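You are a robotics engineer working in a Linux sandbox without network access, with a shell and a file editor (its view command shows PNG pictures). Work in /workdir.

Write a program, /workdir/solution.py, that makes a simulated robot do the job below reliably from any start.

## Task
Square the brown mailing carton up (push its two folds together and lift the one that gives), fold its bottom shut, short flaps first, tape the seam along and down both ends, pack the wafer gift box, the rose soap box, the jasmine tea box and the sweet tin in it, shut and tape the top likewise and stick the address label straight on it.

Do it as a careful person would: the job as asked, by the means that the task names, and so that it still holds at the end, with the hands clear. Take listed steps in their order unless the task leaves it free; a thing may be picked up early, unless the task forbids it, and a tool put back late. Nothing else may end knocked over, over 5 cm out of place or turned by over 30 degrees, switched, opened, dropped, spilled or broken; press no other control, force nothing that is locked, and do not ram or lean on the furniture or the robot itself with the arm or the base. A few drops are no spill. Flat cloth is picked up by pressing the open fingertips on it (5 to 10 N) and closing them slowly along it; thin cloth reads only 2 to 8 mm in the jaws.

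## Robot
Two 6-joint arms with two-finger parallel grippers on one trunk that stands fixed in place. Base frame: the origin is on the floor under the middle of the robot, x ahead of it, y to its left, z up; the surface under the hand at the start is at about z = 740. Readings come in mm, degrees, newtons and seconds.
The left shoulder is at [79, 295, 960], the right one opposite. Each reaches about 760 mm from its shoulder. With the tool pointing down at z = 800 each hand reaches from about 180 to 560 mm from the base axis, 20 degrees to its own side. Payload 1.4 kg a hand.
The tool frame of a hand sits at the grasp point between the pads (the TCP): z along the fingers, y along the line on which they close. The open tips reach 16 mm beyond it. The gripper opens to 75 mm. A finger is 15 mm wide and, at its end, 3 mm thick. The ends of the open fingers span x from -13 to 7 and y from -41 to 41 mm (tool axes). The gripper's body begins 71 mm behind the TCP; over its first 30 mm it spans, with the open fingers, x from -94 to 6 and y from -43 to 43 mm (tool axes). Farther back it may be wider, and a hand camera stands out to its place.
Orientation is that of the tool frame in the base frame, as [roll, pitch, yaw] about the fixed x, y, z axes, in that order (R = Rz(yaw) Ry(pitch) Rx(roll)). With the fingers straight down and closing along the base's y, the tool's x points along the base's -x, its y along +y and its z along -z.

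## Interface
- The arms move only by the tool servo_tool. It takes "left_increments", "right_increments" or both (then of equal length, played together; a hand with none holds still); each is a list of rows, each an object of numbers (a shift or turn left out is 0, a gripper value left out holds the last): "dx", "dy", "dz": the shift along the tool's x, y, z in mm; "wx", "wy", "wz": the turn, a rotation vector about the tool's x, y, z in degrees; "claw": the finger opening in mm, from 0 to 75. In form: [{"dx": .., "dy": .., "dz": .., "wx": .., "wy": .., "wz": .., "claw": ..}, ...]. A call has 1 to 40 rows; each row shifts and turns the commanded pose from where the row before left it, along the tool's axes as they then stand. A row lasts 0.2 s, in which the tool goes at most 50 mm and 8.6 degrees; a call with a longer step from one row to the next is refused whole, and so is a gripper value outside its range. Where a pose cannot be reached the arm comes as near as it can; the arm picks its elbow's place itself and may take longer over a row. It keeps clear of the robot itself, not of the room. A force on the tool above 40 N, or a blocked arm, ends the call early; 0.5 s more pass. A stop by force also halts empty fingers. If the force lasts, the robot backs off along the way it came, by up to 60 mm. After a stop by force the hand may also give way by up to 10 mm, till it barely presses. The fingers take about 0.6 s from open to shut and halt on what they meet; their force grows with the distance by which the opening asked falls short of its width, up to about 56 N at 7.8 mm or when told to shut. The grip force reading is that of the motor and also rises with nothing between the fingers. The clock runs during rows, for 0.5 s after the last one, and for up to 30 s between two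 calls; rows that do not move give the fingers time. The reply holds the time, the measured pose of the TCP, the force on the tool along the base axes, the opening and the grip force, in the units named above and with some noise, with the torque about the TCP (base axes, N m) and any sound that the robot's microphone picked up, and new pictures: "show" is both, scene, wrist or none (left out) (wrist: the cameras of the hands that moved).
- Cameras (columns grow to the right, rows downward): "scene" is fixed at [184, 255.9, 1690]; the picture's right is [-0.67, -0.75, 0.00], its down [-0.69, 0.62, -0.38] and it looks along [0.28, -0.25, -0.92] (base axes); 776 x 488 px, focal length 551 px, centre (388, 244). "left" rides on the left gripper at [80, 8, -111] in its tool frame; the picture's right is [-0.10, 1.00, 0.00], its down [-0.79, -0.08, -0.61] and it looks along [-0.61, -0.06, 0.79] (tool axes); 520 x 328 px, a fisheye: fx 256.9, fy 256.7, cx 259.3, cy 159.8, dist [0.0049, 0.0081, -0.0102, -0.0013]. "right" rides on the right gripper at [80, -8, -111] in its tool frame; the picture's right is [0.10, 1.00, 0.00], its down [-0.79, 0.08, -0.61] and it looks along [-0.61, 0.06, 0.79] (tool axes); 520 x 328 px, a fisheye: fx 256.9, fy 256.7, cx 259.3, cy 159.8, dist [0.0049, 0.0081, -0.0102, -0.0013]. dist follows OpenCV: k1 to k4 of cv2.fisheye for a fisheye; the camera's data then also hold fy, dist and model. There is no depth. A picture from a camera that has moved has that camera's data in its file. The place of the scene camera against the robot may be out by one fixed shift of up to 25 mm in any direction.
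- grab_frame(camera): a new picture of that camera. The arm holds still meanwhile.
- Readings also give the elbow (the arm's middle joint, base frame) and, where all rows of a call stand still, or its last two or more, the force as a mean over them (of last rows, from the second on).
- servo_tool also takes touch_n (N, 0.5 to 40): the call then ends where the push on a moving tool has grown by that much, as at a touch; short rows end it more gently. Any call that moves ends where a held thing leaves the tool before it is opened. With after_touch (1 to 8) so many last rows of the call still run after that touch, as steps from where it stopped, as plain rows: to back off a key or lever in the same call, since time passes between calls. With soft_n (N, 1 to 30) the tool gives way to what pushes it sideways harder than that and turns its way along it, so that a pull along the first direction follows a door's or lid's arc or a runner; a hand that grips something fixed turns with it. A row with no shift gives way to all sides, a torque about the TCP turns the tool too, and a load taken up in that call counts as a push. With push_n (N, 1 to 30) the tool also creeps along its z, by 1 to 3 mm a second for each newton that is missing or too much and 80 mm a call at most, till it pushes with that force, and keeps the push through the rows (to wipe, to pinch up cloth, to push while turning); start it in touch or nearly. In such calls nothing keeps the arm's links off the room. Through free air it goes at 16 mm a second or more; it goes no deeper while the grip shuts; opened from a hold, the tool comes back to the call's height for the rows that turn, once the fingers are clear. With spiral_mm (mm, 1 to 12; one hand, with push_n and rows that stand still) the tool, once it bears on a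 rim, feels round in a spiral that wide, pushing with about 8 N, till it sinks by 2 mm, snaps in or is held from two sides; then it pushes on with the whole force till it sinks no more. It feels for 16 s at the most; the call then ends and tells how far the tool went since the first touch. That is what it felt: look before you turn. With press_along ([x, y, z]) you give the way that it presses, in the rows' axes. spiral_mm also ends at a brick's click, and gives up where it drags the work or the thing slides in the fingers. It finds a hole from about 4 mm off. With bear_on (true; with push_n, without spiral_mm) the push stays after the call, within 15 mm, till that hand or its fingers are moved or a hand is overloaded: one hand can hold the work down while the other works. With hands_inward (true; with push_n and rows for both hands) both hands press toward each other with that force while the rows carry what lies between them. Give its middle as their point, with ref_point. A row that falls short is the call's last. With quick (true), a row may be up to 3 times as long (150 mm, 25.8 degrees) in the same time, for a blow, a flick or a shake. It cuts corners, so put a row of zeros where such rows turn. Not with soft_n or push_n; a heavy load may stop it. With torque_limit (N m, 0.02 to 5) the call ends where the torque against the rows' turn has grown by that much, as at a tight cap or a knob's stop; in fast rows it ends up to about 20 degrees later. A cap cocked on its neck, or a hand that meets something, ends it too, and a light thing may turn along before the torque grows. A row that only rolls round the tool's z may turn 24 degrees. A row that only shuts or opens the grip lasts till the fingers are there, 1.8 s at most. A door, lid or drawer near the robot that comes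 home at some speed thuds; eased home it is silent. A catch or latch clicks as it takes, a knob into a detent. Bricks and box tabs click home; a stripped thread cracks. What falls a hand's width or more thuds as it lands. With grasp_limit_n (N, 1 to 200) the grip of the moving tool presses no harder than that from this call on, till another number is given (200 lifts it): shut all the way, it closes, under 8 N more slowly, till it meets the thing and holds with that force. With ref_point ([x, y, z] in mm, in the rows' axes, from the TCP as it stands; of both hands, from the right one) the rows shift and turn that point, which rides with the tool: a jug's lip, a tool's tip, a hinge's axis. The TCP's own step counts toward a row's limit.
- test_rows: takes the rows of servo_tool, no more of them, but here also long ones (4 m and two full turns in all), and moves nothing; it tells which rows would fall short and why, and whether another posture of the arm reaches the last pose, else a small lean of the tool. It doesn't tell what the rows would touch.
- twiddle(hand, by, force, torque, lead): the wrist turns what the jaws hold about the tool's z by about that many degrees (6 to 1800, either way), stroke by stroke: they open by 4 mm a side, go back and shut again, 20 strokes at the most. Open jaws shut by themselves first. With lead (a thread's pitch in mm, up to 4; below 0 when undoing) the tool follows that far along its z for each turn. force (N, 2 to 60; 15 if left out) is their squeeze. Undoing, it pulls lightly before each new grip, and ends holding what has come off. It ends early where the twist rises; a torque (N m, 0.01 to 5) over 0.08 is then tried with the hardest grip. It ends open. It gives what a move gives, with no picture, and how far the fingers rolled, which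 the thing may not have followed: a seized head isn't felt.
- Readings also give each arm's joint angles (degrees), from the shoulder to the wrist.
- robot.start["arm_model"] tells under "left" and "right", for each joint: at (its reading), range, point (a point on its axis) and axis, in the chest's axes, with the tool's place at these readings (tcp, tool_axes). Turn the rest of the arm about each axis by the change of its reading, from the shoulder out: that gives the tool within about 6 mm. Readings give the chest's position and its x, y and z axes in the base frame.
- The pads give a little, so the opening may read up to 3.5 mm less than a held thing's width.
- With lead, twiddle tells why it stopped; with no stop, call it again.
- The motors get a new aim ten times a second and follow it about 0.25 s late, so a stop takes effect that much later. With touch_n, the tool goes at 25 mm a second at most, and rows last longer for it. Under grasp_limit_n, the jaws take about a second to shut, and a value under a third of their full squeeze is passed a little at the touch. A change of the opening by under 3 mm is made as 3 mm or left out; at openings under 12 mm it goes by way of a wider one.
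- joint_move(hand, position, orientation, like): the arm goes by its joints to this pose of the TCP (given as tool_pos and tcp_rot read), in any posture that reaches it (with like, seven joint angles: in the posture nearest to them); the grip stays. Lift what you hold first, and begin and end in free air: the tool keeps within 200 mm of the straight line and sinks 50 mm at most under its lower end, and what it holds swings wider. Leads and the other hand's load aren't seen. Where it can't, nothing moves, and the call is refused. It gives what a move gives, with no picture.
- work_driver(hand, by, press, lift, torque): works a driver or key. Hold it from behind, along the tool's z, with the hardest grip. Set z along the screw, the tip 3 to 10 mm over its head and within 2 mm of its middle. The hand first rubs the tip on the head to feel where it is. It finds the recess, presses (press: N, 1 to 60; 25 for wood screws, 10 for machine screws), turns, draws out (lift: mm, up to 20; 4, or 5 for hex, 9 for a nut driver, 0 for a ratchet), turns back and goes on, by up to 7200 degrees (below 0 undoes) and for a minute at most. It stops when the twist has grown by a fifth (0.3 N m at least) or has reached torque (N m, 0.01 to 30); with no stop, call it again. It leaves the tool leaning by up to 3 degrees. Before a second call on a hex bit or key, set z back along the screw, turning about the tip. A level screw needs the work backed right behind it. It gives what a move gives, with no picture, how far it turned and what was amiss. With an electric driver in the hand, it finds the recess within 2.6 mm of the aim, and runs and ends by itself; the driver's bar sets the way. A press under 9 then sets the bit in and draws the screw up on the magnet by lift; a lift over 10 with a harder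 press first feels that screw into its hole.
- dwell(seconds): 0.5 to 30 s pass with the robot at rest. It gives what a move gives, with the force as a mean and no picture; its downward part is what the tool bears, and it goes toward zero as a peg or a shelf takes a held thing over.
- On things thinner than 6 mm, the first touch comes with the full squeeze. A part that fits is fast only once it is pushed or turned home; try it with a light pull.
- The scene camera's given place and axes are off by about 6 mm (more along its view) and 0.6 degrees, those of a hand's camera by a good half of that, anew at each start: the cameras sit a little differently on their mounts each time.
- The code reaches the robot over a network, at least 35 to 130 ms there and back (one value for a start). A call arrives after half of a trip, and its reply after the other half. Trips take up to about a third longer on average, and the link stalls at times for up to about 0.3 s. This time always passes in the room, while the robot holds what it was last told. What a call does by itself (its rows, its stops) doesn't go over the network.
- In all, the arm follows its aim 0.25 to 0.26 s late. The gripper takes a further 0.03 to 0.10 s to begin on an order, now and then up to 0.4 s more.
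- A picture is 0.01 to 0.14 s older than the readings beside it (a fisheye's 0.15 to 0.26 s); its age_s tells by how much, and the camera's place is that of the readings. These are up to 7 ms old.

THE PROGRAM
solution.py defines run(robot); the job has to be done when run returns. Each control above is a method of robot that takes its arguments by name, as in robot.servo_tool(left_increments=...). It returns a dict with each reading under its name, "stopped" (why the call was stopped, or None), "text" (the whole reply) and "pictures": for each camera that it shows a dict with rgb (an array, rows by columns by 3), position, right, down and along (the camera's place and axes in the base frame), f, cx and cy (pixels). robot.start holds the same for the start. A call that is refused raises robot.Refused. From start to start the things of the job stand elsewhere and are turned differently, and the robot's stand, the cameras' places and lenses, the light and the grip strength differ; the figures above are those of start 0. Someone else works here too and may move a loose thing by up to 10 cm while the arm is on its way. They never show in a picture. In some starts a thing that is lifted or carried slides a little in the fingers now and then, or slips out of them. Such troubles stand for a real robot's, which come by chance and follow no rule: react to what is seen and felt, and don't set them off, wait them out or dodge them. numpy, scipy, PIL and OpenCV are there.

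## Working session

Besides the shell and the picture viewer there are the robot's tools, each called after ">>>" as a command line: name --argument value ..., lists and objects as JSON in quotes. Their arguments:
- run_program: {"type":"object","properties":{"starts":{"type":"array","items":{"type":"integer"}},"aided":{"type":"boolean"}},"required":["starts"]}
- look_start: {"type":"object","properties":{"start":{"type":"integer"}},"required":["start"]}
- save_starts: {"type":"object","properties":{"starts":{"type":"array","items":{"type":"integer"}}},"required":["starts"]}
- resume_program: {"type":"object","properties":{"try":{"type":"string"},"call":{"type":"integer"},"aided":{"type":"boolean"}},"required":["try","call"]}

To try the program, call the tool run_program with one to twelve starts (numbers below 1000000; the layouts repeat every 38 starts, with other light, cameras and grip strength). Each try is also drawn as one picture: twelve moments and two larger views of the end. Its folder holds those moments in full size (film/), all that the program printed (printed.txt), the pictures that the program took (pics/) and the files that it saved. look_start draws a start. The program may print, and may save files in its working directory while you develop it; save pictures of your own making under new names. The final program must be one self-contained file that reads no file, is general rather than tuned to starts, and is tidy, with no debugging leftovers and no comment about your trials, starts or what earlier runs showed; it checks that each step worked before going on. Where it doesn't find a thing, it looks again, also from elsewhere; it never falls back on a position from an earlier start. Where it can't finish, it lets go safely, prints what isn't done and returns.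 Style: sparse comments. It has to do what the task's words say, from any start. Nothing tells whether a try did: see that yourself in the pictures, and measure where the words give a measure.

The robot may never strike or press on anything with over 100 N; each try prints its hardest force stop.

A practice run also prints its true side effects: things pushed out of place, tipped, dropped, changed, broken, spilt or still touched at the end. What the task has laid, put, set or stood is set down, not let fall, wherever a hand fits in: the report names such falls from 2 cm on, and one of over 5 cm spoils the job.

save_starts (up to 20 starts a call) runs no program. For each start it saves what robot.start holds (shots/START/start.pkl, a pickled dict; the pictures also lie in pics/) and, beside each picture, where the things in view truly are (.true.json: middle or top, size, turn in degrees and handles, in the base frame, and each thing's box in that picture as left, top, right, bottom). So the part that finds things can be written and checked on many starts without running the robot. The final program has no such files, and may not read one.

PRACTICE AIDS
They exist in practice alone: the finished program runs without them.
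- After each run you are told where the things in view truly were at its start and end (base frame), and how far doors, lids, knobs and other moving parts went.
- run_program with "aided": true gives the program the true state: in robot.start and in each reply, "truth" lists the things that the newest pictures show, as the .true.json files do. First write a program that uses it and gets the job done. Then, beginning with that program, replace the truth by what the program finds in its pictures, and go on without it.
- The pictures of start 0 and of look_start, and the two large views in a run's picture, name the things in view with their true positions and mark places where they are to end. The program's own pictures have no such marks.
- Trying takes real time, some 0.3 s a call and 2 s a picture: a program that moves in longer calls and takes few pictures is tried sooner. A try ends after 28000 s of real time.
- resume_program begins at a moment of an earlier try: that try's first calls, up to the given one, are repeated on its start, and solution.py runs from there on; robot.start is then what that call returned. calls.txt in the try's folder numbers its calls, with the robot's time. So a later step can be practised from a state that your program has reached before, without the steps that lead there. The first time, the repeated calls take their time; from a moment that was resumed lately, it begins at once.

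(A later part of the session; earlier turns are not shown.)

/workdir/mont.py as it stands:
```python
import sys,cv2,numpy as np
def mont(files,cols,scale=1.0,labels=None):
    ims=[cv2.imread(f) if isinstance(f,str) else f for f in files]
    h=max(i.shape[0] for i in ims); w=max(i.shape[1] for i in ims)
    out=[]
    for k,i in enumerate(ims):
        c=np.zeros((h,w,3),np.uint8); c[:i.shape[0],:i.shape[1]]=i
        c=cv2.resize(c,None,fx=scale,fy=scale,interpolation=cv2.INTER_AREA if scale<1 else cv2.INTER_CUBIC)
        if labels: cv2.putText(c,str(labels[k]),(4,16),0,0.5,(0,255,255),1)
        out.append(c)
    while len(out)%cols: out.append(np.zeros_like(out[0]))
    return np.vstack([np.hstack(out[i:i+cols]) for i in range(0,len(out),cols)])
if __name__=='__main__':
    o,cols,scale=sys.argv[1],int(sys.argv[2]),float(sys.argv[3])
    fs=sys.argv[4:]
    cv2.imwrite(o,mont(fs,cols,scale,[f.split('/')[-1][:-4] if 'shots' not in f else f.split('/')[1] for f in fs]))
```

>>> run_program --starts '[24220,4873,41032,82587,42941,23306,80640,68894,86837,43235]' --aided false

```text
start 24220: the program ran to its end; ended at 1158 s after 660 calls; force stops 0; side effects: none; picture: runs/100_start24220/film.png
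truly, at the start (base frame, mm): brown mailing carton middle [436.0, 6.0, 742.0], turned -103.0 degrees; wafer gift box middle [444.0, 327.0, 757.0], turned -89.0 degrees; brown mailing carton inside top [392.0, 16.0, 818.0], turned -103.0 degrees; rose soap box middle [619.0, 59.0, 755.0], turned 72.0 degrees; jasmine tea box middle [620.0, 340.0, 759.0], turned 113.0 degrees; sweet tin middle [690.0, -77.0, 757.0], turned -126.0 degrees; address label middle [292.0, 357.0, 815.0], turned -72.0 degrees; label feeder middle [317.0, 365.0, 777.0], turned -72.0 degrees; yellow t-shirt middle [467.0, 796.0, 762.0], its own corners (two of the hem, then the upper outer ends) [[422.0, 764.0, 743.0], [470.0, 803.0, 742.0], [511.0, 742.0, 741.0], [402.0, 901.0, 741.0]], the middle of its top edge [505.0, 839.0, 742.0], 22% lying open; brown mailing carton right bottom flap middle [313.0, -150.0, 744.0], turned to -0.0 degrees (shut 90.0, open 0.0); brown mailing carton right wall middle [395.0, -169.0, 744.0], turned to 2.0 degrees (shut 90.0, open 0.0); brown mailing carton back bottom flap middle [316.0, -120.0, 751.0], turned to 0.0 degrees (shut 90.0, open 0.0); brown mailing carton back wall middle [402.0, -140.0, 751.0], turned to 178.0 degrees (shut 90.0, open 0.0); brown mailing carton back top flap middle [489.0, -160.0, 751.0], turned to 0.0 degrees (shut 90.0, open 0.0); red tape gun middle [588.0, -256.0, 769.0], turned 6.0 degrees
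truly, at the end (base frame, mm): brown mailing carton middle [344.0, -89.0, 792.0], turned 117.0 degrees; address label middle [394.0, -62.0, 845.0], turned -155.0 degrees; label feeder middle [317.0, 365.0, 777.0], turned -72.0 degrees; brown mailing carton left top flap middle [443.0, -115.0, 839.0], turned to 90.0 degrees (shut 90.0, open 0.0); brown mailing carton left wall middle [461.0, -148.0, 792.0], turned to 89.0 degrees (shut 90.0, open 0.0); brown mailing carton front top flap middle [379.0, -71.0, 843.0], turned to 90.3 degrees (shut 90.0, open 0.0); red tape gun middle [590.0, -252.0, 769.0], turned 6.0 degrees; brown mailing carton right wall middle [365.0, 42.0, 792.0], turned to 89.0 degrees (shut 90.0, open 0.0); brown mailing carton back top flap middle [447.0, -35.0, 843.0], turned to 90.2 degrees (shut 90.0, open 0.0); brown mailing carton right top flap middle [382.0, 9.0, 839.0], turned to 90.0 degrees (shut 90.0, open 0.0)
truly, parts that move: brown mailing carton right bottom flap turns from 90 (shut) to 0 (open) degrees: -0 at the start, -0.8 to 146 on the way, 89.7 at the end; brown mailing carton right wall turns from 90 (shut) to 0 (open) degrees: 2 at the start, 2 to 135 on the way, 89 at the end; brown mailing carton back bottom flap turns from 90 (shut) to 0 (open) degrees: 0 at the start, -18.3 to 90.3 on the way, 90 at the end; brown mailing carton back wall turns from 90 (shut) to 0 (open) degrees: 178 at the start, 45 to 178 on the way, 91 at the end; brown mailing carton back top flap turns from 90 (shut) to 0 (open) degrees: 0 at the start, -18.1 to 90.3 on the way, 90.2 at the end; brown mailing carton left bottom flap turns from 90 (shut) to 0 (open) degrees: 0 at the start, -0.1 to 144.4 on the way, 89.7 at the end; brown mailing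 carton front bottom flap turns from 90 (shut) to 0 (open) degrees: 0 at the start, -1.1 to 90.3 on the way, 90 at the end; brown mailing carton left wall turns from 90 (shut) to 0 (open) degrees: 2 at the start, 2 to 135 on the way, 89 at the end

start 4873: the program ran to its end; ended at 1207 s after 695 calls; force stops 0; side effects: none; picture: runs/100_start4873/film.png
truly, at the start (base frame, mm): brown mailing carton middle [393.0, -178.0, 742.0], turned -104.0 degrees; wafer gift box middle [592.0, 66.0, 757.0], turned 60.0 degrees; brown mailing carton inside top [350.0, -167.0, 818.0], turned -104.0 degrees; rose soap box middle [573.0, -224.0, 755.0], turned 109.0 degrees; jasmine tea box middle [608.0, -101.0, 759.0], turned -169.0 degrees; sweet tin middle [551.0, -350.0, 757.0], turned 140.0 degrees; address label middle [421.0, 175.0, 815.0], turned -76.0 degrees; brown mailing carton back bottom flap middle [271.0, -302.0, 751.0], turned to 0.0 degrees (shut 90.0, open 0.0); brown mailing carton back wall middle [357.0, -323.0, 751.0], turned to 178.0 degrees (shut 90.0, open 0.0); brown mailing carton front bottom flap middle [307.0, -156.0, 742.0], turned to 0.0 degrees (shut 90.0, open 0.0); brown mailing carton left bottom flap middle [318.0, -128.0, 748.0], turned to 0.0 degrees (shut 90.0, open 0.0); brown mailing carton back top flap middle [443.0, -344.0, 751.0], turned to 0.0 degrees (shut 90.0, open 0.0); brown mailing carton left wall middle [400.0, -148.0, 748.0], turned to 2.0 degrees (shut 90.0, open 0.0); label feeder middle [447.0, 182.0, 777.0], turned -76.0 degrees; brown mailing carton front top flap middle [479.0, -199.0, 742.0], turned to 0.0 degrees (shut 90.0, open 0.0); brown mailing carton left top flap middle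 [483.0, -169.0, 748.0], turned to 0.0 degrees (shut 90.0, open 0.0)
truly, at the end (base frame, mm): brown mailing carton middle [342.0, -95.0, 792.0], turned 116.0 degrees; address label middle [393.0, -69.0, 845.0], turned -151.0 degrees; red tape gun middle [360.0, -520.0, 769.0], turned -3.0 degrees; label feeder middle [446.0, 182.0, 777.0], turned -75.0 degrees; brown mailing carton left top flap middle [441.0, -122.0, 839.0], turned to 90.0 degrees (shut 90.0, open 0.0); brown mailing carton left wall middle [458.0, -155.0, 792.0], turned to 88.9 degrees (shut 90.0, open 0.0); brown mailing carton front top flap middle [377.0, -78.0, 843.0], turned to 90.3 degrees (shut 90.0, open 0.0); brown mailing carton front bottom flap middle [377.0, -78.0, 742.0], turned to 90.0 degrees (shut 90.0, open 0.0); brown mailing carton right wall middle [363.0, 36.0, 792.0], turned to 88.9 degrees (shut 90.0, open 0.0); brown mailing carton back top flap middle [445.0, -41.0, 843.0], turned to 90.2 degrees (shut 90.0, open 0.0); brown mailing carton right top flap middle [381.0, 2.0, 839.0], turned to 90.0 degrees (shut 90.0, open 0.0)
truly, parts that move: brown mailing carton back bottom flap turns from 90 (shut) to 0 (open) degrees: 0 at the start, -20.2 to 90.3 on the way, 90 at the end; brown mailing carton back wall turns from 90 (shut) to 0 (open) degrees: 178 at the start, 45 to 178 on the way, 91.1 at the end; brown mailing carton front bottom flap turns from 90 (shut) to 0 (open) degrees: 0 at the start, 0 to 90.3 on the way, 90 at the end; brown mailing carton left bottom flap turns from 90 (shut) to 0 (open) degrees: 0 at the start, -0.3 to 144 on the way, 89.7 at the end; brown mailing carton back top flap turns from 90 (shut) to 0 (open) degrees: 0 at the start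, -18.9 to 90.3 on the way, 90.2 at the end; brown mailing carton left wall turns from 90 (shut) to 0 (open) degrees: 2 at the start, 2 to 135 on the way, 88.9 at the end; brown mailing carton front top flap turns from 90 (shut) to 0 (open) degrees: 0 at the start, 0 to 90.3 on the way, 90.3 at the end; brown mailing carton left top flap turns from 90 (shut) to 0 (open) degrees: 0 at the start, -0.1 to 134.4 on the way, 90 at the end

start 41032: the program ran to its end; ended at 1157 s after 654 calls; force stops 0; side effects: none; picture: runs/100_start41032/film.png
truly, at the start (base frame, mm): brown mailing carton middle [407.0, -104.0, 742.0], turned -133.0 degrees; wafer gift box middle [546.0, 292.0, 757.0], turned 41.0 degrees; brown mailing carton inside top [374.0, -74.0, 818.0], turned -133.0 degrees; rose soap box middle [596.0, -92.0, 755.0], turned -92.0 degrees; jasmine tea box middle [591.0, 151.0, 759.0], turned 49.0 degrees; sweet tin middle [556.0, -269.0, 757.0], turned 33.0 degrees; address label middle [335.0, 217.0, 815.0], turned -83.0 degrees; brown mailing carton back wall middle [305.0, -214.0, 751.0], turned to 178.0 degrees (shut 90.0, open 0.0); brown mailing carton back bottom flap middle [240.0, -153.0, 751.0], turned to 0.0 degrees (shut 90.0, open 0.0); brown mailing carton right bottom flap middle [222.0, -178.0, 744.0], turned to -0.0 degrees (shut 90.0, open 0.0); brown mailing carton back top flap middle [370.0, -274.0, 751.0], turned to 0.0 degrees (shut 90.0, open 0.0); brown mailing carton front bottom flap middle [341.0, -44.0, 742.0], turned to 0.0 degrees (shut 90.0, open 0.0); brown mailing carton left wall middle [427.0, -82.0, 748.0], turned to 2.0 degrees (shut 90.0, open 0.0); brown mailing carton left bottom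 flap middle [365.0, -24.0, 748.0], turned to 0.0 degrees (shut 90.0, open 0.0); brown mailing carton front top flap middle [472.0, -164.0, 742.0], turned to 0.0 degrees (shut 90.0, open 0.0); brown mailing carton left top flap middle [489.0, -139.0, 748.0], turned to 0.0 degrees (shut 90.0, open 0.0)
truly, at the end (base frame, mm): brown mailing carton middle [346.0, -87.0, 792.0], turned 116.0 degrees; address label middle [394.0, -60.0, 845.0], turned -154.0 degrees; red tape gun middle [413.0, -423.0, 769.0], turned 1.0 degrees; label feeder middle [361.0, 220.0, 777.0], turned -83.0 degrees; brown mailing carton left top flap middle [444.0, -114.0, 839.0], turned to 90.0 degrees (shut 90.0, open 0.0); brown mailing carton left wall middle [461.0, -148.0, 792.0], turned to 89.0 degrees (shut 90.0, open 0.0); brown mailing carton front top flap middle [380.0, -70.0, 843.0], turned to 90.3 degrees (shut 90.0, open 0.0); brown mailing carton right wall middle [368.0, 44.0, 792.0], turned to 89.0 degrees (shut 90.0, open 0.0); brown mailing carton back top flap middle [449.0, -34.0, 843.0], turned to 90.2 degrees (shut 90.0, open 0.0); brown mailing carton right top flap middle [385.0, 10.0, 839.0], turned to 90.0 degrees (shut 90.0, open 0.0)
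truly, parts that move: brown mailing carton back wall turns from 90 (shut) to 0 (open) degrees: 178 at the start, 45 to 178 on the way, 91 at the end; brown mailing carton back bottom flap turns from 90 (shut) to 0 (open) degrees: 0 at the start, -19 to 90.3 on the way, 90 at the end; brown mailing carton right bottom flap turns from 90 (shut) to 0 (open) degrees: -0 at the start, -0.7 to 146 on the way, 89.8 at the end; brown mailing carton back top flap turns from 90 (shut) to 0 (open) degrees: 0 at the start, -18.2 to 90.3 on the way, 90.2 at the end; brown mailing carton front bottom flap turns from 90 (shut) to 0 (open) degrees: 0 at the start, -0.2 to 90.3 on the way, 90 at the end; brown mailing carton left wall turns from 90 (shut) to 0 (open) degrees: 2 at the start, 2 to 135 on the way, 89 at the end; brown mailing carton left bottom flap turns from 90 (shut) to 0 (open) degrees: 0 at the start, 0 to 144.3 on the way, 89.7 at the end; brown mailing carton front top flap turns from 90 (shut) to 0 (open) degrees: 0 at the start, 0 to 90.3 on the way, 90.3 at the end

start 82587: the program ran to its end; ended at 1137 s after 660 calls; force stops 0; side effects: none; picture: runs/100_start82587/film.png
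truly, at the start (base frame, mm): wafer gift box middle [586.0, 162.0, 757.0], turned -172.0 degrees; brown mailing carton inside top [325.0, -46.0, 818.0], turned -109.0 degrees; rose soap box middle [567.0, -90.0, 755.0], turned 81.0 degrees; jasmine tea box middle [594.0, 47.0, 759.0], turned 83.0 degrees; sweet tin middle [542.0, -308.0, 757.0], turned 81.0 degrees; address label middle [302.0, 248.0, 815.0], turned -79.0 degrees; brown mailing carton back top flap middle [403.0, -231.0, 751.0], turned to 0.0 degrees (shut 90.0, open 0.0); brown mailing carton back wall middle [319.0, -203.0, 751.0], turned to 178.0 degrees (shut 90.0, open 0.0); brown mailing carton back bottom flap middle [235.0, -174.0, 751.0], turned to 0.0 degrees (shut 90.0, open 0.0); label feeder middle [328.0, 253.0, 777.0], turned -79.0 degrees; brown mailing carton front top flap middle [451.0, -89.0, 742.0], turned to 0.0 degrees (shut 90.0, open 0.0); brown mailing carton left top flap middle [457.0, -59.0, 748.0], turned to 0.0 degrees (shut 90.0, open 0.0); brown mailing carton left wall middle [377.0, -32.0, 748.0], turned to 2.0 degrees (shut 90.0, open 0.0); red tape gun middle [385.0, -443.0, 769.0], turned 11.0 degrees; brown mailing carton left bottom flap middle [296.0, -5.0, 748.0], turned to 0.0 degrees (shut 90.0, open 0.0); brown mailing carton front bottom flap middle [283.0, -32.0, 742.0], turned to 0.0 degrees (shut 90.0, open 0.0)
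truly, at the end (base frame, mm): brown mailing carton middle [343.0, -81.0, 792.0], turned 117.0 degrees; address label middle [383.0, -50.0, 845.0], turned -156.0 degrees; red tape gun middle [382.0, -443.0, 769.0], turned 10.0 degrees; label feeder middle [328.0, 253.0, 777.0], turned -79.0 degrees; brown mailing carton left top flap middle [441.0, -107.0, 839.0], turned to 90.0 degrees (shut 90.0, open 0.0); brown mailing carton left wall middle [459.0, -141.0, 792.0], turned to 88.9 degrees (shut 90.0, open 0.0); brown mailing carton front top flap middle [377.0, -64.0, 843.0], turned to 90.3 degrees (shut 90.0, open 0.0); brown mailing carton right wall middle [363.0, 50.0, 792.0], turned to 88.9 degrees (shut 90.0, open 0.0); yellow t-shirt middle [598.0, 632.0, 762.0], its own corners (two of the hem, then the upper outer ends) [[547.0, 611.0, 743.0], [603.0, 638.0, 742.0], [628.0, 569.0, 741.0], [560.0, 749.0, 741.0]], the middle of its top edge [645.0, 665.0, 742.0], 22% lying open; brown mailing carton back top flap middle [445.0, -27.0, 843.0], turned to 90.3 degrees (shut 90.0, open 0.0); brown mailing carton right top flap middle [380.0, 16.0, 839.0], turned to 90.0 degrees (shut 90.0, open 0.0)
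truly, parts that move: brown mailing carton back top flap turns from 90 (shut) to 0 (open) degrees: 0 at the start, -16.8 to 90.3 on the way, 90.3 at the end; brown mailing carton back wall turns from 90 (shut) to 0 (open) degrees: 178 at the start, 45 to 178 on the way, 91.1 at the end; brown mailing carton back bottom flap turns from 90 (shut) to 0 (open) degrees: 0 at the start, -18.6 to 90.3 on the way, 90 at the end; brown mailing carton front top flap turns from 90 (shut) to 0 (open) degrees: 0 at the start, 0 to 90.4 on the way, 90.3 at the end; brown mailing carton left top flap turns from 90 (shut) to 0 (open) degrees: 0 at the start, -0.1 to 134.3 on the way, 90 at the end; brown mailing carton left wall turns from 90 (shut) to 0 (open) degrees: 2 at the start, 2 to 135 on the way, 88.9 at the end; brown mailing carton left bottom flap turns from 90 (shut) to 0 (open) degrees: 0 at the start, 0 to 144.9 on the way, 89.7 at the end; brown mailing carton front bottom flap turns from 90 (shut) to 0 (open) degrees: 0 at the start, 0 to 90.3 on the way, 90 at the end
While squaring the carton up: the carton did not give.
While shutting and taping its top: the gun slipped out of the fingers.

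start 42941: the program ran to its end; ended at 1116 s after 622 calls; force stops 0; side effects: none; picture: runs/100_start42941/film.png
truly, at the start (base frame, mm): wafer gift box middle [701.0, 30.0, 757.0], turned 104.0 degrees; brown mailing carton inside top [339.0, -12.0, 818.0], turned -111.0 degrees; rose soap box middle [572.0, -183.0, 755.0], turned 32.0 degrees; jasmine tea box middle [589.0, -70.0, 759.0], turned -159.0 degrees; sweet tin middle [511.0, -354.0, 757.0], turned 105.0 degrees; address label middle [353.0, 199.0, 815.0], turned -104.0 degrees; brown mailing carton back wall middle [327.0, -168.0, 751.0], turned to 178.0 degrees (shut 90.0, open 0.0); brown mailing carton back top flap middle [409.0, -200.0, 751.0], turned to 0.0 degrees (shut 90.0, open 0.0); brown mailing carton back bottom flap middle [244.0, -136.0, 751.0], turned to 0.0 degrees (shut 90.0, open 0.0); brown mailing carton front top flap middle [464.0, -61.0, 742.0], turned to 0.0 degrees (shut 90.0, open 0.0); brown mailing carton left wall middle [392.0, 0.0, 748.0], turned to 2.0 degrees (shut 90.0, open 0.0); brown mailing carton left top flap middle [471.0, -31.0, 748.0], turned to 0.0 degrees (shut 90.0, open 0.0); brown mailing carton front bottom flap middle [298.0, 4.0, 742.0], turned to 0.0 degrees (shut 90.0, open 0.0); brown mailing carton left bottom flap middle [313.0, 30.0, 748.0], turned to 0.0 degrees (shut 90.0, open 0.0); label feeder middle [378.0, 193.0, 777.0], turned -104.0 degrees; red tape gun middle [367.0, -545.0, 769.0], turned -6.0 degrees
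truly, at the end (base frame, mm): brown mailing carton middle [341.0, -83.0, 792.0], turned 114.0 degrees; address label middle [389.0, -58.0, 845.0], turned -155.0 degrees; red tape gun middle [362.0, -543.0, 769.0], turned -9.0 degrees; label feeder middle [378.0, 193.0, 777.0], turned -104.0 degrees; brown mailing carton left wall middle [454.0, -148.0, 792.0], turned to 88.8 degrees (shut 90.0, open 0.0); brown mailing carton left top flap middle [438.0, -113.0, 839.0], turned to 90.0 degrees (shut 90.0, open 0.0); brown mailing carton front top flap middle [375.0, -67.0, 843.0], turned to 90.3 degrees (shut 90.0, open 0.0); brown mailing carton right wall middle [366.0, 47.0, 792.0], turned to 88.8 degrees (shut 90.0, open 0.0); brown mailing carton right top flap middle [382.0, 13.0, 839.0], turned to 90.0 degrees (shut 90.0, open 0.0); brown mailing carton back top flap middle [445.0, -33.0, 843.0], turned to 90.2 degrees (shut 90.0, open 0.0)
truly, parts that move: brown mailing carton back wall turns from 90 (shut) to 0 (open) degrees: 178 at the start, 45 to 178 on the way, 91.2 at the end; brown mailing carton back top flap turns from 90 (shut) to 0 (open) degrees: 0 at the start, -18.2 to 90.3 on the way, 90.2 at the end; brown mailing carton back bottom flap turns from 90 (shut) to 0 (open) degrees: 0 at the start, -16.6 to 90.3 on the way, 90 at the end; brown mailing carton front top flap turns from 90 (shut) to 0 (open) degrees: 0 at the start, 0 to 90.3 on the way, 90.3 at the end; brown mailing carton left wall turns from 90 (shut) to 0 (open) degrees: 2 at the start, 2 to 135 on the way, 88.8 at the end; brown mailing carton left top flap turns from 90 (shut) to 0 (open) degrees: 0 at the start, -1.4 to 134.3 on the way, 90 at the end; brown mailing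 carton front bottom flap turns from 90 (shut) to 0 (open) degrees: 0 at the start, 0 to 90.3 on the way, 90 at the end; brown mailing carton left bottom flap turns from 90 (shut) to 0 (open) degrees: 0 at the start, -0.2 to 144.1 on the way, 89.7 at the end

start 23306: the program ran to its end; ended at 1371 s after 831 calls; force stops 0; side effects: none; picture: runs/100_start23306/film.png
truly, at the start (base frame, mm): brown mailing carton middle [493.0, -142.0, 742.0], turned -112.0 degrees; wafer gift box middle [704.0, 218.0, 757.0], turned -153.0 degrees; brown mailing carton inside top [451.0, -125.0, 818.0], turned -112.0 degrees; rose soap box middle [712.0, -156.0, 755.0], turned -164.0 degrees; jasmine tea box middle [675.0, 2.0, 759.0], turned -38.0 degrees; sweet tin middle [678.0, -277.0, 757.0], turned 11.0 degrees; address label middle [495.0, 143.0, 815.0], turned -118.0 degrees; brown mailing carton back bottom flap middle [353.0, -247.0, 751.0], turned to 0.0 degrees (shut 90.0, open 0.0); brown mailing carton right bottom flap middle [346.0, -276.0, 744.0], turned to -0.0 degrees (shut 90.0, open 0.0); brown mailing carton back wall middle [436.0, -281.0, 751.0], turned to 178.0 degrees (shut 90.0, open 0.0); brown mailing carton front bottom flap middle [410.0, -108.0, 742.0], turned to 0.0 degrees (shut 90.0, open 0.0); brown mailing carton left bottom flap middle [425.0, -82.0, 748.0], turned to 0.0 degrees (shut 90.0, open 0.0); brown mailing carton back top flap middle [518.0, -315.0, 751.0], turned to 0.0 degrees (shut 90.0, open 0.0); brown mailing carton left wall middle [504.0, -114.0, 748.0], turned to 2.0 degrees (shut 90.0, open 0.0); brown mailing carton front top flap middle [575.0, -176.0, 742.0], turned to 0.0 degrees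 (shut 90.0, open 0.0); brown mailing carton left top flap middle [583.0, -147.0, 748.0], turned to 0.0 degrees (shut 90.0, open 0.0)
truly, at the end (base frame, mm): brown mailing carton middle [384.0, -125.0, 792.0], turned 117.0 degrees; address label middle [429.0, -99.0, 845.0], turned -154.0 degrees; red tape gun middle [513.0, -511.0, 769.0], turned -14.0 degrees; brown mailing carton left top flap middle [482.0, -151.0, 839.0], turned to 90.0 degrees (shut 90.0, open 0.0); brown mailing carton left wall middle [500.0, -184.0, 792.0], turned to 88.9 degrees (shut 90.0, open 0.0); brown mailing carton front top flap middle [418.0, -108.0, 843.0], turned to 90.3 degrees (shut 90.0, open 0.0); label feeder middle [518.0, 131.0, 777.0], turned -118.0 degrees; brown mailing carton back top flap middle [485.0, -70.0, 843.0], turned to 90.2 degrees (shut 90.0, open 0.0); brown mailing carton right top flap middle [421.0, -27.0, 839.0], turned to 90.0 degrees (shut 90.0, open 0.0)
truly, parts that move: brown mailing carton back bottom flap turns from 90 (shut) to 0 (open) degrees: 0 at the start, -18 to 90.3 on the way, 90 at the end; brown mailing carton right bottom flap turns from 90 (shut) to 0 (open) degrees: -0 at the start, -0 to 143.3 on the way, 89.7 at the end; brown mailing carton back wall turns from 90 (shut) to 0 (open) degrees: 178 at the start, 45 to 178 on the way, 91.1 at the end; brown mailing carton front bottom flap turns from 90 (shut) to 0 (open) degrees: 0 at the start, -5.4 to 90.3 on the way, 90 at the end; brown mailing carton left bottom flap turns from 90 (shut) to 0 (open) degrees: 0 at the start, -0.3 to 141.3 on the way, 89.7 at the end; brown mailing carton back top flap turns from 90 (shut) to 0 (open) degrees: 0 at the start, -17.9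 to 90.3 on the way, 90.2 at the end; brown mailing carton left wall turns from 90 (shut) to 0 (open) degrees: 2 at the start, 2 to 135 on the way, 88.9 at the end; brown mailing carton front top flap turns from 90 (shut) to 0 (open) degrees: 0 at the start, -0.3 to 90.3 on the way, 90.3 at the end

start 80640: the program ran to its end; ended at 1198 s after 656 calls; force stops 0; side effects: none; picture: runs/100_start80640/film.png
truly, at the start (base frame, mm): wafer gift box middle [492.0, 330.0, 757.0], turned -74.0 degrees; brown mailing carton inside top [406.0, 90.0, 818.0], turned -99.0 degrees; rose soap box middle [676.0, 389.0, 755.0], turned -162.0 degrees; jasmine tea box middle [601.0, 262.0, 759.0], turned -59.0 degrees; sweet tin middle [631.0, -37.0, 757.0], turned 40.0 degrees; address label middle [336.0, 319.0, 815.0], turned -71.0 degrees; brown mailing carton back bottom flap middle [339.0, -51.0, 751.0], turned to 0.0 degrees (shut 90.0, open 0.0); label feeder middle [361.0, 327.0, 777.0], turned -71.0 degrees; brown mailing carton back wall middle [427.0, -65.0, 751.0], turned to 178.0 degrees (shut 90.0, open 0.0); brown mailing carton front bottom flap middle [362.0, 97.0, 742.0], turned to 0.0 degrees (shut 90.0, open 0.0); brown mailing carton left bottom flap middle [371.0, 126.0, 748.0], turned to 0.0 degrees (shut 90.0, open 0.0); brown mailing carton left wall middle [455.0, 113.0, 748.0], turned to 2.0 degrees (shut 90.0, open 0.0); brown mailing carton back top flap middle [514.0, -79.0, 751.0], turned to 0.0 degrees (shut 90.0, open 0.0); brown mailing carton front top flap middle [538.0, 69.0, 742.0], turned to 0.0 degrees (shut 90.0, open 0.0); brown mailing carton left top flap middle [538.0, 99.0, 748.0], turned to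 0.0 degrees (shut 90.0, open 0.0)
truly, at the end (base frame, mm): brown mailing carton middle [338.0, -85.0, 792.0], turned 115.0 degrees; address label middle [391.0, -59.0, 845.0], turned -153.0 degrees; label feeder middle [361.0, 327.0, 777.0], turned -71.0 degrees; brown mailing carton left top flap middle [436.0, -113.0, 839.0], turned to 89.9 degrees (shut 90.0, open 0.0); brown mailing carton left wall middle [453.0, -148.0, 792.0], turned to 88.9 degrees (shut 90.0, open 0.0); brown mailing carton front top flap middle [373.0, -69.0, 843.0], turned to 90.3 degrees (shut 90.0, open 0.0); red tape gun middle [596.0, -272.0, 769.0], turned 28.0 degrees; brown mailing carton right wall middle [362.0, 46.0, 792.0], turned to 88.9 degrees (shut 90.0, open 0.0); brown mailing carton back top flap middle [442.0, -33.0, 843.0], turned to 90.2 degrees (shut 90.0, open 0.0); brown mailing carton right top flap middle [378.0, 11.0, 839.0], turned to 89.9 degrees (shut 90.0, open 0.0)
truly, parts that move: brown mailing carton back bottom flap turns from 90 (shut) to 0 (open) degrees: 0 at the start, -17.7 to 90.3 on the way, 90 at the end; brown mailing carton back wall turns from 90 (shut) to 0 (open) degrees: 178 at the start, 45 to 178 on the way, 91.1 at the end; brown mailing carton front bottom flap turns from 90 (shut) to 0 (open) degrees: 0 at the start, 0 to 90.3 on the way, 90 at the end; brown mailing carton left bottom flap turns from 90 (shut) to 0 (open) degrees: 0 at the start, -0.4 to 144.3 on the way, 89.9 at the end; brown mailing carton left wall turns from 90 (shut) to 0 (open) degrees: 2 at the start, 2 to 135 on the way, 88.9 at the end; brown mailing carton back top flap turns from 90 (shut) to 0 (open) degrees: 0 at the start, -17.4 to 90.3 on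 the way, 90.2 at the end; brown mailing carton front top flap turns from 90 (shut) to 0 (open) degrees: 0 at the start, 0 to 90.3 on the way, 90.3 at the end; brown mailing carton left top flap turns from 90 (shut) to 0 (open) degrees: 0 at the start, -0.6 to 134.4 on the way, 89.9 at the end
While packing the wafer gift box: the wafer gift box slipped out of the fingers.

start 68894: the program ran to its end; ended at 1205 s after 662 calls; force stops 0; side effects: none; picture: runs/100_start68894/film.png
truly, at the start (base frame, mm): brown mailing carton middle [385.0, 2.0, 742.0], turned -107.0 degrees; wafer gift box middle [612.0, 263.0, 757.0], turned 159.0 degrees; brown mailing carton inside top [342.0, 15.0, 818.0], turned -107.0 degrees; rose soap box middle [601.0, -78.0, 755.0], turned -165.0 degrees; jasmine tea box middle [581.0, 135.0, 759.0], turned 31.0 degrees; sweet tin middle [616.0, 22.0, 757.0], turned 54.0 degrees; address label middle [376.0, 350.0, 815.0], turned -86.0 degrees; brown mailing carton back wall middle [340.0, -141.0, 751.0], turned to 178.0 degrees (shut 90.0, open 0.0); brown mailing carton back bottom flap middle [255.0, -115.0, 751.0], turned to 0.0 degrees (shut 90.0, open 0.0); label feeder middle [402.0, 352.0, 777.0], turned -86.0 degrees; brown mailing carton back top flap middle [425.0, -167.0, 751.0], turned to 0.0 degrees (shut 90.0, open 0.0); brown mailing carton front bottom flap middle [300.0, 28.0, 742.0], turned to 0.0 degrees (shut 90.0, open 0.0); brown mailing carton left bottom flap middle [312.0, 56.0, 748.0], turned to 0.0 degrees (shut 90.0, open 0.0); brown mailing carton left wall middle [394.0, 31.0, 748.0], turned to 2.0 degrees (shut 90.0, open 0.0); brown mailing carton front top flap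 middle [470.0, -24.0, 742.0], turned to 0.0 degrees (shut 90.0, open 0.0); brown mailing carton left top flap middle [475.0, 6.0, 748.0], turned to 0.0 degrees (shut 90.0, open 0.0)
truly, at the end (base frame, mm): brown mailing carton middle [341.0, -89.0, 792.0], turned 116.0 degrees; address label middle [390.0, -66.0, 845.0], turned -154.0 degrees; label feeder middle [402.0, 352.0, 777.0], turned -86.0 degrees; red tape gun middle [495.0, -385.0, 769.0], turned 10.0 degrees; brown mailing carton left top flap middle [439.0, -116.0, 839.0], turned to 90.0 degrees (shut 90.0, open 0.0); brown mailing carton left wall middle [457.0, -150.0, 792.0], turned to 88.9 degrees (shut 90.0, open 0.0); brown mailing carton front top flap middle [375.0, -72.0, 843.0], turned to 90.3 degrees (shut 90.0, open 0.0); brown mailing carton right wall middle [363.0, 42.0, 792.0], turned to 88.9 degrees (shut 90.0, open 0.0); brown mailing carton back top flap middle [444.0, -36.0, 843.0], turned to 90.2 degrees (shut 90.0, open 0.0); brown mailing carton right top flap middle [380.0, 8.0, 839.0], turned to 90.0 degrees (shut 90.0, open 0.0)
truly, parts that move: brown mailing carton back wall turns from 90 (shut) to 0 (open) degrees: 178 at the start, 45 to 178 on the way, 91.1 at the end; brown mailing carton back bottom flap turns from 90 (shut) to 0 (open) degrees: 0 at the start, -19.8 to 90.3 on the way, 90 at the end; brown mailing carton back top flap turns from 90 (shut) to 0 (open) degrees: 0 at the start, -17 to 90.3 on the way, 90.2 at the end; brown mailing carton front bottom flap turns from 90 (shut) to 0 (open) degrees: 0 at the start, -0.1 to 90.3 on the way, 90 at the end; brown mailing carton left bottom flap turns from 90 (shut) to 0 (open) degrees: 0 at the start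, -0.7 to 144.4 on the way, 89.7 at the end; brown mailing carton left wall turns from 90 (shut) to 0 (open) degrees: 2 at the start, 2 to 135 on the way, 88.9 at the end; brown mailing carton front top flap turns from 90 (shut) to 0 (open) degrees: 0 at the start, 0 to 90.3 on the way, 90.3 at the end; brown mailing carton left top flap turns from 90 (shut) to 0 (open) degrees: 0 at the start, -1.1 to 134.3 on the way, 90 at the end

start 86837: the program ran to its end; ended at 1241 s after 684 calls; force stops 0; side effects: none; picture: runs/100_start86837/film.png
truly, at the start (base frame, mm): wafer gift box middle [737.0, 199.0, 757.0], turned -147.0 degrees; brown mailing carton inside top [350.0, -40.0, 818.0], turned -98.0 degrees; rose soap box middle [740.0, 75.0, 755.0], turned 64.0 degrees; jasmine tea box middle [661.0, 4.0, 759.0], turned -11.0 degrees; sweet tin middle [584.0, -119.0, 757.0], turned -170.0 degrees; address label middle [375.0, 190.0, 815.0], turned -119.0 degrees; brown mailing carton back bottom flap middle [285.0, -182.0, 751.0], turned to 0.0 degrees (shut 90.0, open 0.0); brown mailing carton back wall middle [372.0, -195.0, 751.0], turned to 178.0 degrees (shut 90.0, open 0.0); brown mailing carton front bottom flap middle [306.0, -34.0, 742.0], turned to 0.0 degrees (shut 90.0, open 0.0); label feeder middle [398.0, 178.0, 777.0], turned -119.0 degrees; brown mailing carton left bottom flap middle [314.0, -4.0, 748.0], turned to 0.0 degrees (shut 90.0, open 0.0); brown mailing carton right bottom flap middle [284.0, -212.0, 744.0], turned to -0.0 degrees (shut 90.0, open 0.0); brown mailing carton left wall middle [398.0, -16.0, 748.0], turned to 2.0 degrees (shut 90.0, open 0.0); brown mailing carton right wall middle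 [368.0, -225.0, 744.0], turned to 2.0 degrees (shut 90.0, open 0.0); brown mailing carton back top flap middle [460.0, -207.0, 751.0], turned to 0.0 degrees (shut 90.0, open 0.0); brown mailing carton front top flap middle [482.0, -59.0, 742.0], turned to 0.0 degrees (shut 90.0, open 0.0)
truly, at the end (base frame, mm): brown mailing carton middle [338.0, -107.0, 792.0], turned 116.0 degrees; address label middle [385.0, -83.0, 845.0], turned -151.0 degrees; red tape gun middle [392.0, -456.0, 769.0], turned -6.0 degrees; label feeder middle [398.0, 178.0, 777.0], turned -119.0 degrees; brown mailing carton left top flap middle [437.0, -133.0, 839.0], turned to 90.0 degrees (shut 90.0, open 0.0); brown mailing carton left wall middle [454.0, -167.0, 792.0], turned to 89.0 degrees (shut 90.0, open 0.0); brown mailing carton front top flap middle [373.0, -90.0, 843.0], turned to 90.3 degrees (shut 90.0, open 0.0); brown mailing carton back top flap middle [441.0, -53.0, 843.0], turned to 90.2 degrees (shut 90.0, open 0.0); brown mailing carton right top flap middle [376.0, -10.0, 839.0], turned to 90.0 degrees (shut 90.0, open 0.0); brown mailing carton right wall middle [359.0, 24.0, 792.0], turned to 89.0 degrees (shut 90.0, open 0.0)
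truly, parts that move: brown mailing carton back bottom flap turns from 90 (shut) to 0 (open) degrees: 0 at the start, -16 to 90.3 on the way, 90.2 at the end; brown mailing carton back wall turns from 90 (shut) to 0 (open) degrees: 178 at the start, 45 to 178 on the way, 91 at the end; brown mailing carton front bottom flap turns from 90 (shut) to 0 (open) degrees: 0 at the start, -0.1 to 90.3 on the way, 90 at the end; brown mailing carton left bottom flap turns from 90 (shut) to 0 (open) degrees: 0 at the start, -0.3 to 143.7 on the way, 89.7 at the end; brown mailing carton right bottom flap turns from 90 (shut) to 0 (open) degrees: -0 at the start, -0 to 145.7 on the way, 89.9 at the end; brown mailing carton left wall turns from 90 (shut) to 0 (open) degrees: 2 at the start, 2 to 135 on the way, 89 at the end; brown mailing carton right wall turns from 90 (shut) to 0 (open) degrees: 2 at the start, 2 to 135 on the way, 89 at the end; brown mailing carton back top flap turns from 90 (shut) to 0 (open) degrees: 0 at the start, -18.2 to 90.3 on the way, 90.2 at the end

start 43235: the program ran to its end; ended at 1140 s after 677 calls; force stops 0; side effects: none; picture: runs/100_start43235/film.png
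truly, at the start (base frame, mm): wafer gift box middle [689.0, 221.0, 757.0], turned -36.0 degrees; brown mailing carton inside top [415.0, -40.0, 818.0], turned -95.0 degrees; rose soap box middle [647.0, -58.0, 755.0], turned -37.0 degrees; jasmine tea box middle [654.0, 109.0, 759.0], turned -11.0 degrees; sweet tin middle [629.0, -300.0, 757.0], turned 24.0 degrees; address label middle [413.0, 216.0, 815.0], turned -95.0 degrees; brown mailing carton back bottom flap middle [356.0, -185.0, 751.0], turned to 0.0 degrees (shut 90.0, open 0.0); brown mailing carton front bottom flap middle [371.0, -36.0, 742.0], turned to 0.0 degrees (shut 90.0, open 0.0); brown mailing carton back wall middle [445.0, -194.0, 751.0], turned to 178.0 degrees (shut 90.0, open 0.0); brown mailing carton left bottom flap middle [377.0, -6.0, 748.0], turned to 0.0 degrees (shut 90.0, open 0.0); brown mailing carton left wall middle [462.0, -14.0, 748.0], turned to 2.0 degrees (shut 90.0, open 0.0); brown mailing carton back top flap middle [533.0, -202.0, 751.0], turned to 0.0 degrees (shut 90.0, open 0.0); label feeder middle [439.0, 214.0, 777.0], turned -95.0 degrees; brown mailing carton front top flap middle [547.0, -53.0, 742.0], turned to 0.0 degrees (shut 90.0, open 0.0); brown mailing carton left top flap middle [546.0, -22.0, 748.0], turned to 0.0 degrees (shut 90.0, open 0.0); red tape gun middle [434.0, -455.0, 769.0], turned 5.0 degrees
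truly, at the end (base frame, mm): brown mailing carton middle [341.0, -85.0, 792.0], turned 118.0 degrees; address label middle [387.0, -60.0, 845.0], turned -154.0 degrees; red tape gun middle [427.0, -452.0, 769.0], turned 5.0 degrees; label feeder middle [439.0, 214.0, 777.0], turned -95.0 degrees; brown mailing carton left top flap middle [440.0, -109.0, 839.0], turned to 89.9 degrees (shut 90.0, open 0.0); brown mailing carton left wall middle [458.0, -142.0, 792.0], turned to 88.9 degrees (shut 90.0, open 0.0); brown mailing carton front top flap middle [375.0, -67.0, 843.0], turned to 90.2 degrees (shut 90.0, open 0.0); brown mailing carton right wall middle [359.0, 47.0, 792.0], turned to 88.9 degrees (shut 90.0, open 0.0); brown mailing carton back top flap middle [442.0, -29.0, 843.0], turned to 90.2 degrees (shut 90.0, open 0.0); brown mailing carton right top flap middle [377.0, 13.0, 839.0], turned to 89.9 degrees (shut 90.0, open 0.0)
truly, parts that move: brown mailing carton back bottom flap turns from 90 (shut) to 0 (open) degrees: 0 at the start, -19.2 to 90.3 on the way, 90 at the end; brown mailing carton front bottom flap turns from 90 (shut) to 0 (open) degrees: 0 at the start, -0.7 to 90.3 on the way, 90 at the end; brown mailing carton back wall turns from 90 (shut) to 0 (open) degrees: 178 at the start, 45 to 178 on the way, 91.1 at the end; brown mailing carton left bottom flap turns from 90 (shut) to 0 (open) degrees: 0 at the start, 0 to 144.4 on the way, 89.8 at the end; brown mailing carton left wall turns from 90 (shut) to 0 (open) degrees: 2 at the start, 2 to 135 on the way, 88.9 at the end; brown mailing carton back top flap turns from 90 (shut) to 0 (open) degrees: 0 at the start, -18.8 to 90.3 on the way, 90.2 at the end; brown mailing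 carton front top flap turns from 90 (shut) to 0 (open) degrees: 0 at the start, 0 to 90.3 on the way, 90.2 at the end; brown mailing carton left top flap turns from 90 (shut) to 0 (open) degrees: 0 at the start, -0.6 to 134.3 on the way, 89.9 at the end
```

```bash
cd /workdir && cmp solution.py /tmp/solution_100.py && echo same; cat ends.py; python3 - 100 < ends.py; ls -la v/a.png; ls | head -80
```

```text
same
# ends.py RUN: last scene picture of each start, cropped round the carton
import sys,glob,os,json,cv2,numpy as np
from mont import mont
I=[];N=[]
for d in sorted(glob.glob('runs/%s_start*'%sys.argv[1])):
    for cam in ('scene','left','right'):
        F=sorted([f for f in glob.glob(d+'/pics/*_%s.png'%cam)],key=lambda f:int(os.path.basename(f).split('_')[0]))
        if cam!='scene':
            F=[f for f in F[-12:] if np.linalg.norm(np.array(json.load(open(f[:-3]+'json'))['position'])-json.load(open(F[4][:-3]+'json'))['position'])<25]
        f=F[-1]; c=json.load(open(f[:-3]+'json')); im=cv2.imread(f)
        p=np.array([c['right'],c['down'],c['along']])@(np.array([415,-55,820])-c['position'])
        if cam=='scene': q=p[:2]/p[2]*c['f']+(c['cx'],c['cy']); r=int(175/p[2]*c['f'])
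        else: q=p[:2]/np.hypot(*p[:2])*np.arctan2(np.hypot(*p[:2]),p[2])*c['f']+(c['cx'],c['cy']); r=75
        I.append(cv2.resize(cv2.getRectSubPix(im,(2*r,2*r),tuple(q)),(230,230),interpolation=cv2.INTER_CUBIC)); N.append(d.split('start')[1]+cam[0])
cv2.imwrite('v/a.png',mont(I,6,1,N))
-rw-r--r-- 1 agent agent 2185283 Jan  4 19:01 v/a.png
cb.py
cp.py
cq.py
crop.py
dall.sh
dev.py
dry.py
ed.py
ends.py
fake.py
fl.py
gs.py
kin.py
lay.py
layouts.pkl
mc.py
mont.py
o.sh
old
order.txt
ov.py
pickstarts.py
pics
rd.py
runs
s.sh
shots
show.py
solution.py
src
start0
sv.py
sv2.py
sv3.py
t.sh
tp.py
tr.sh
ts.py
up.py
v
xb.py
```

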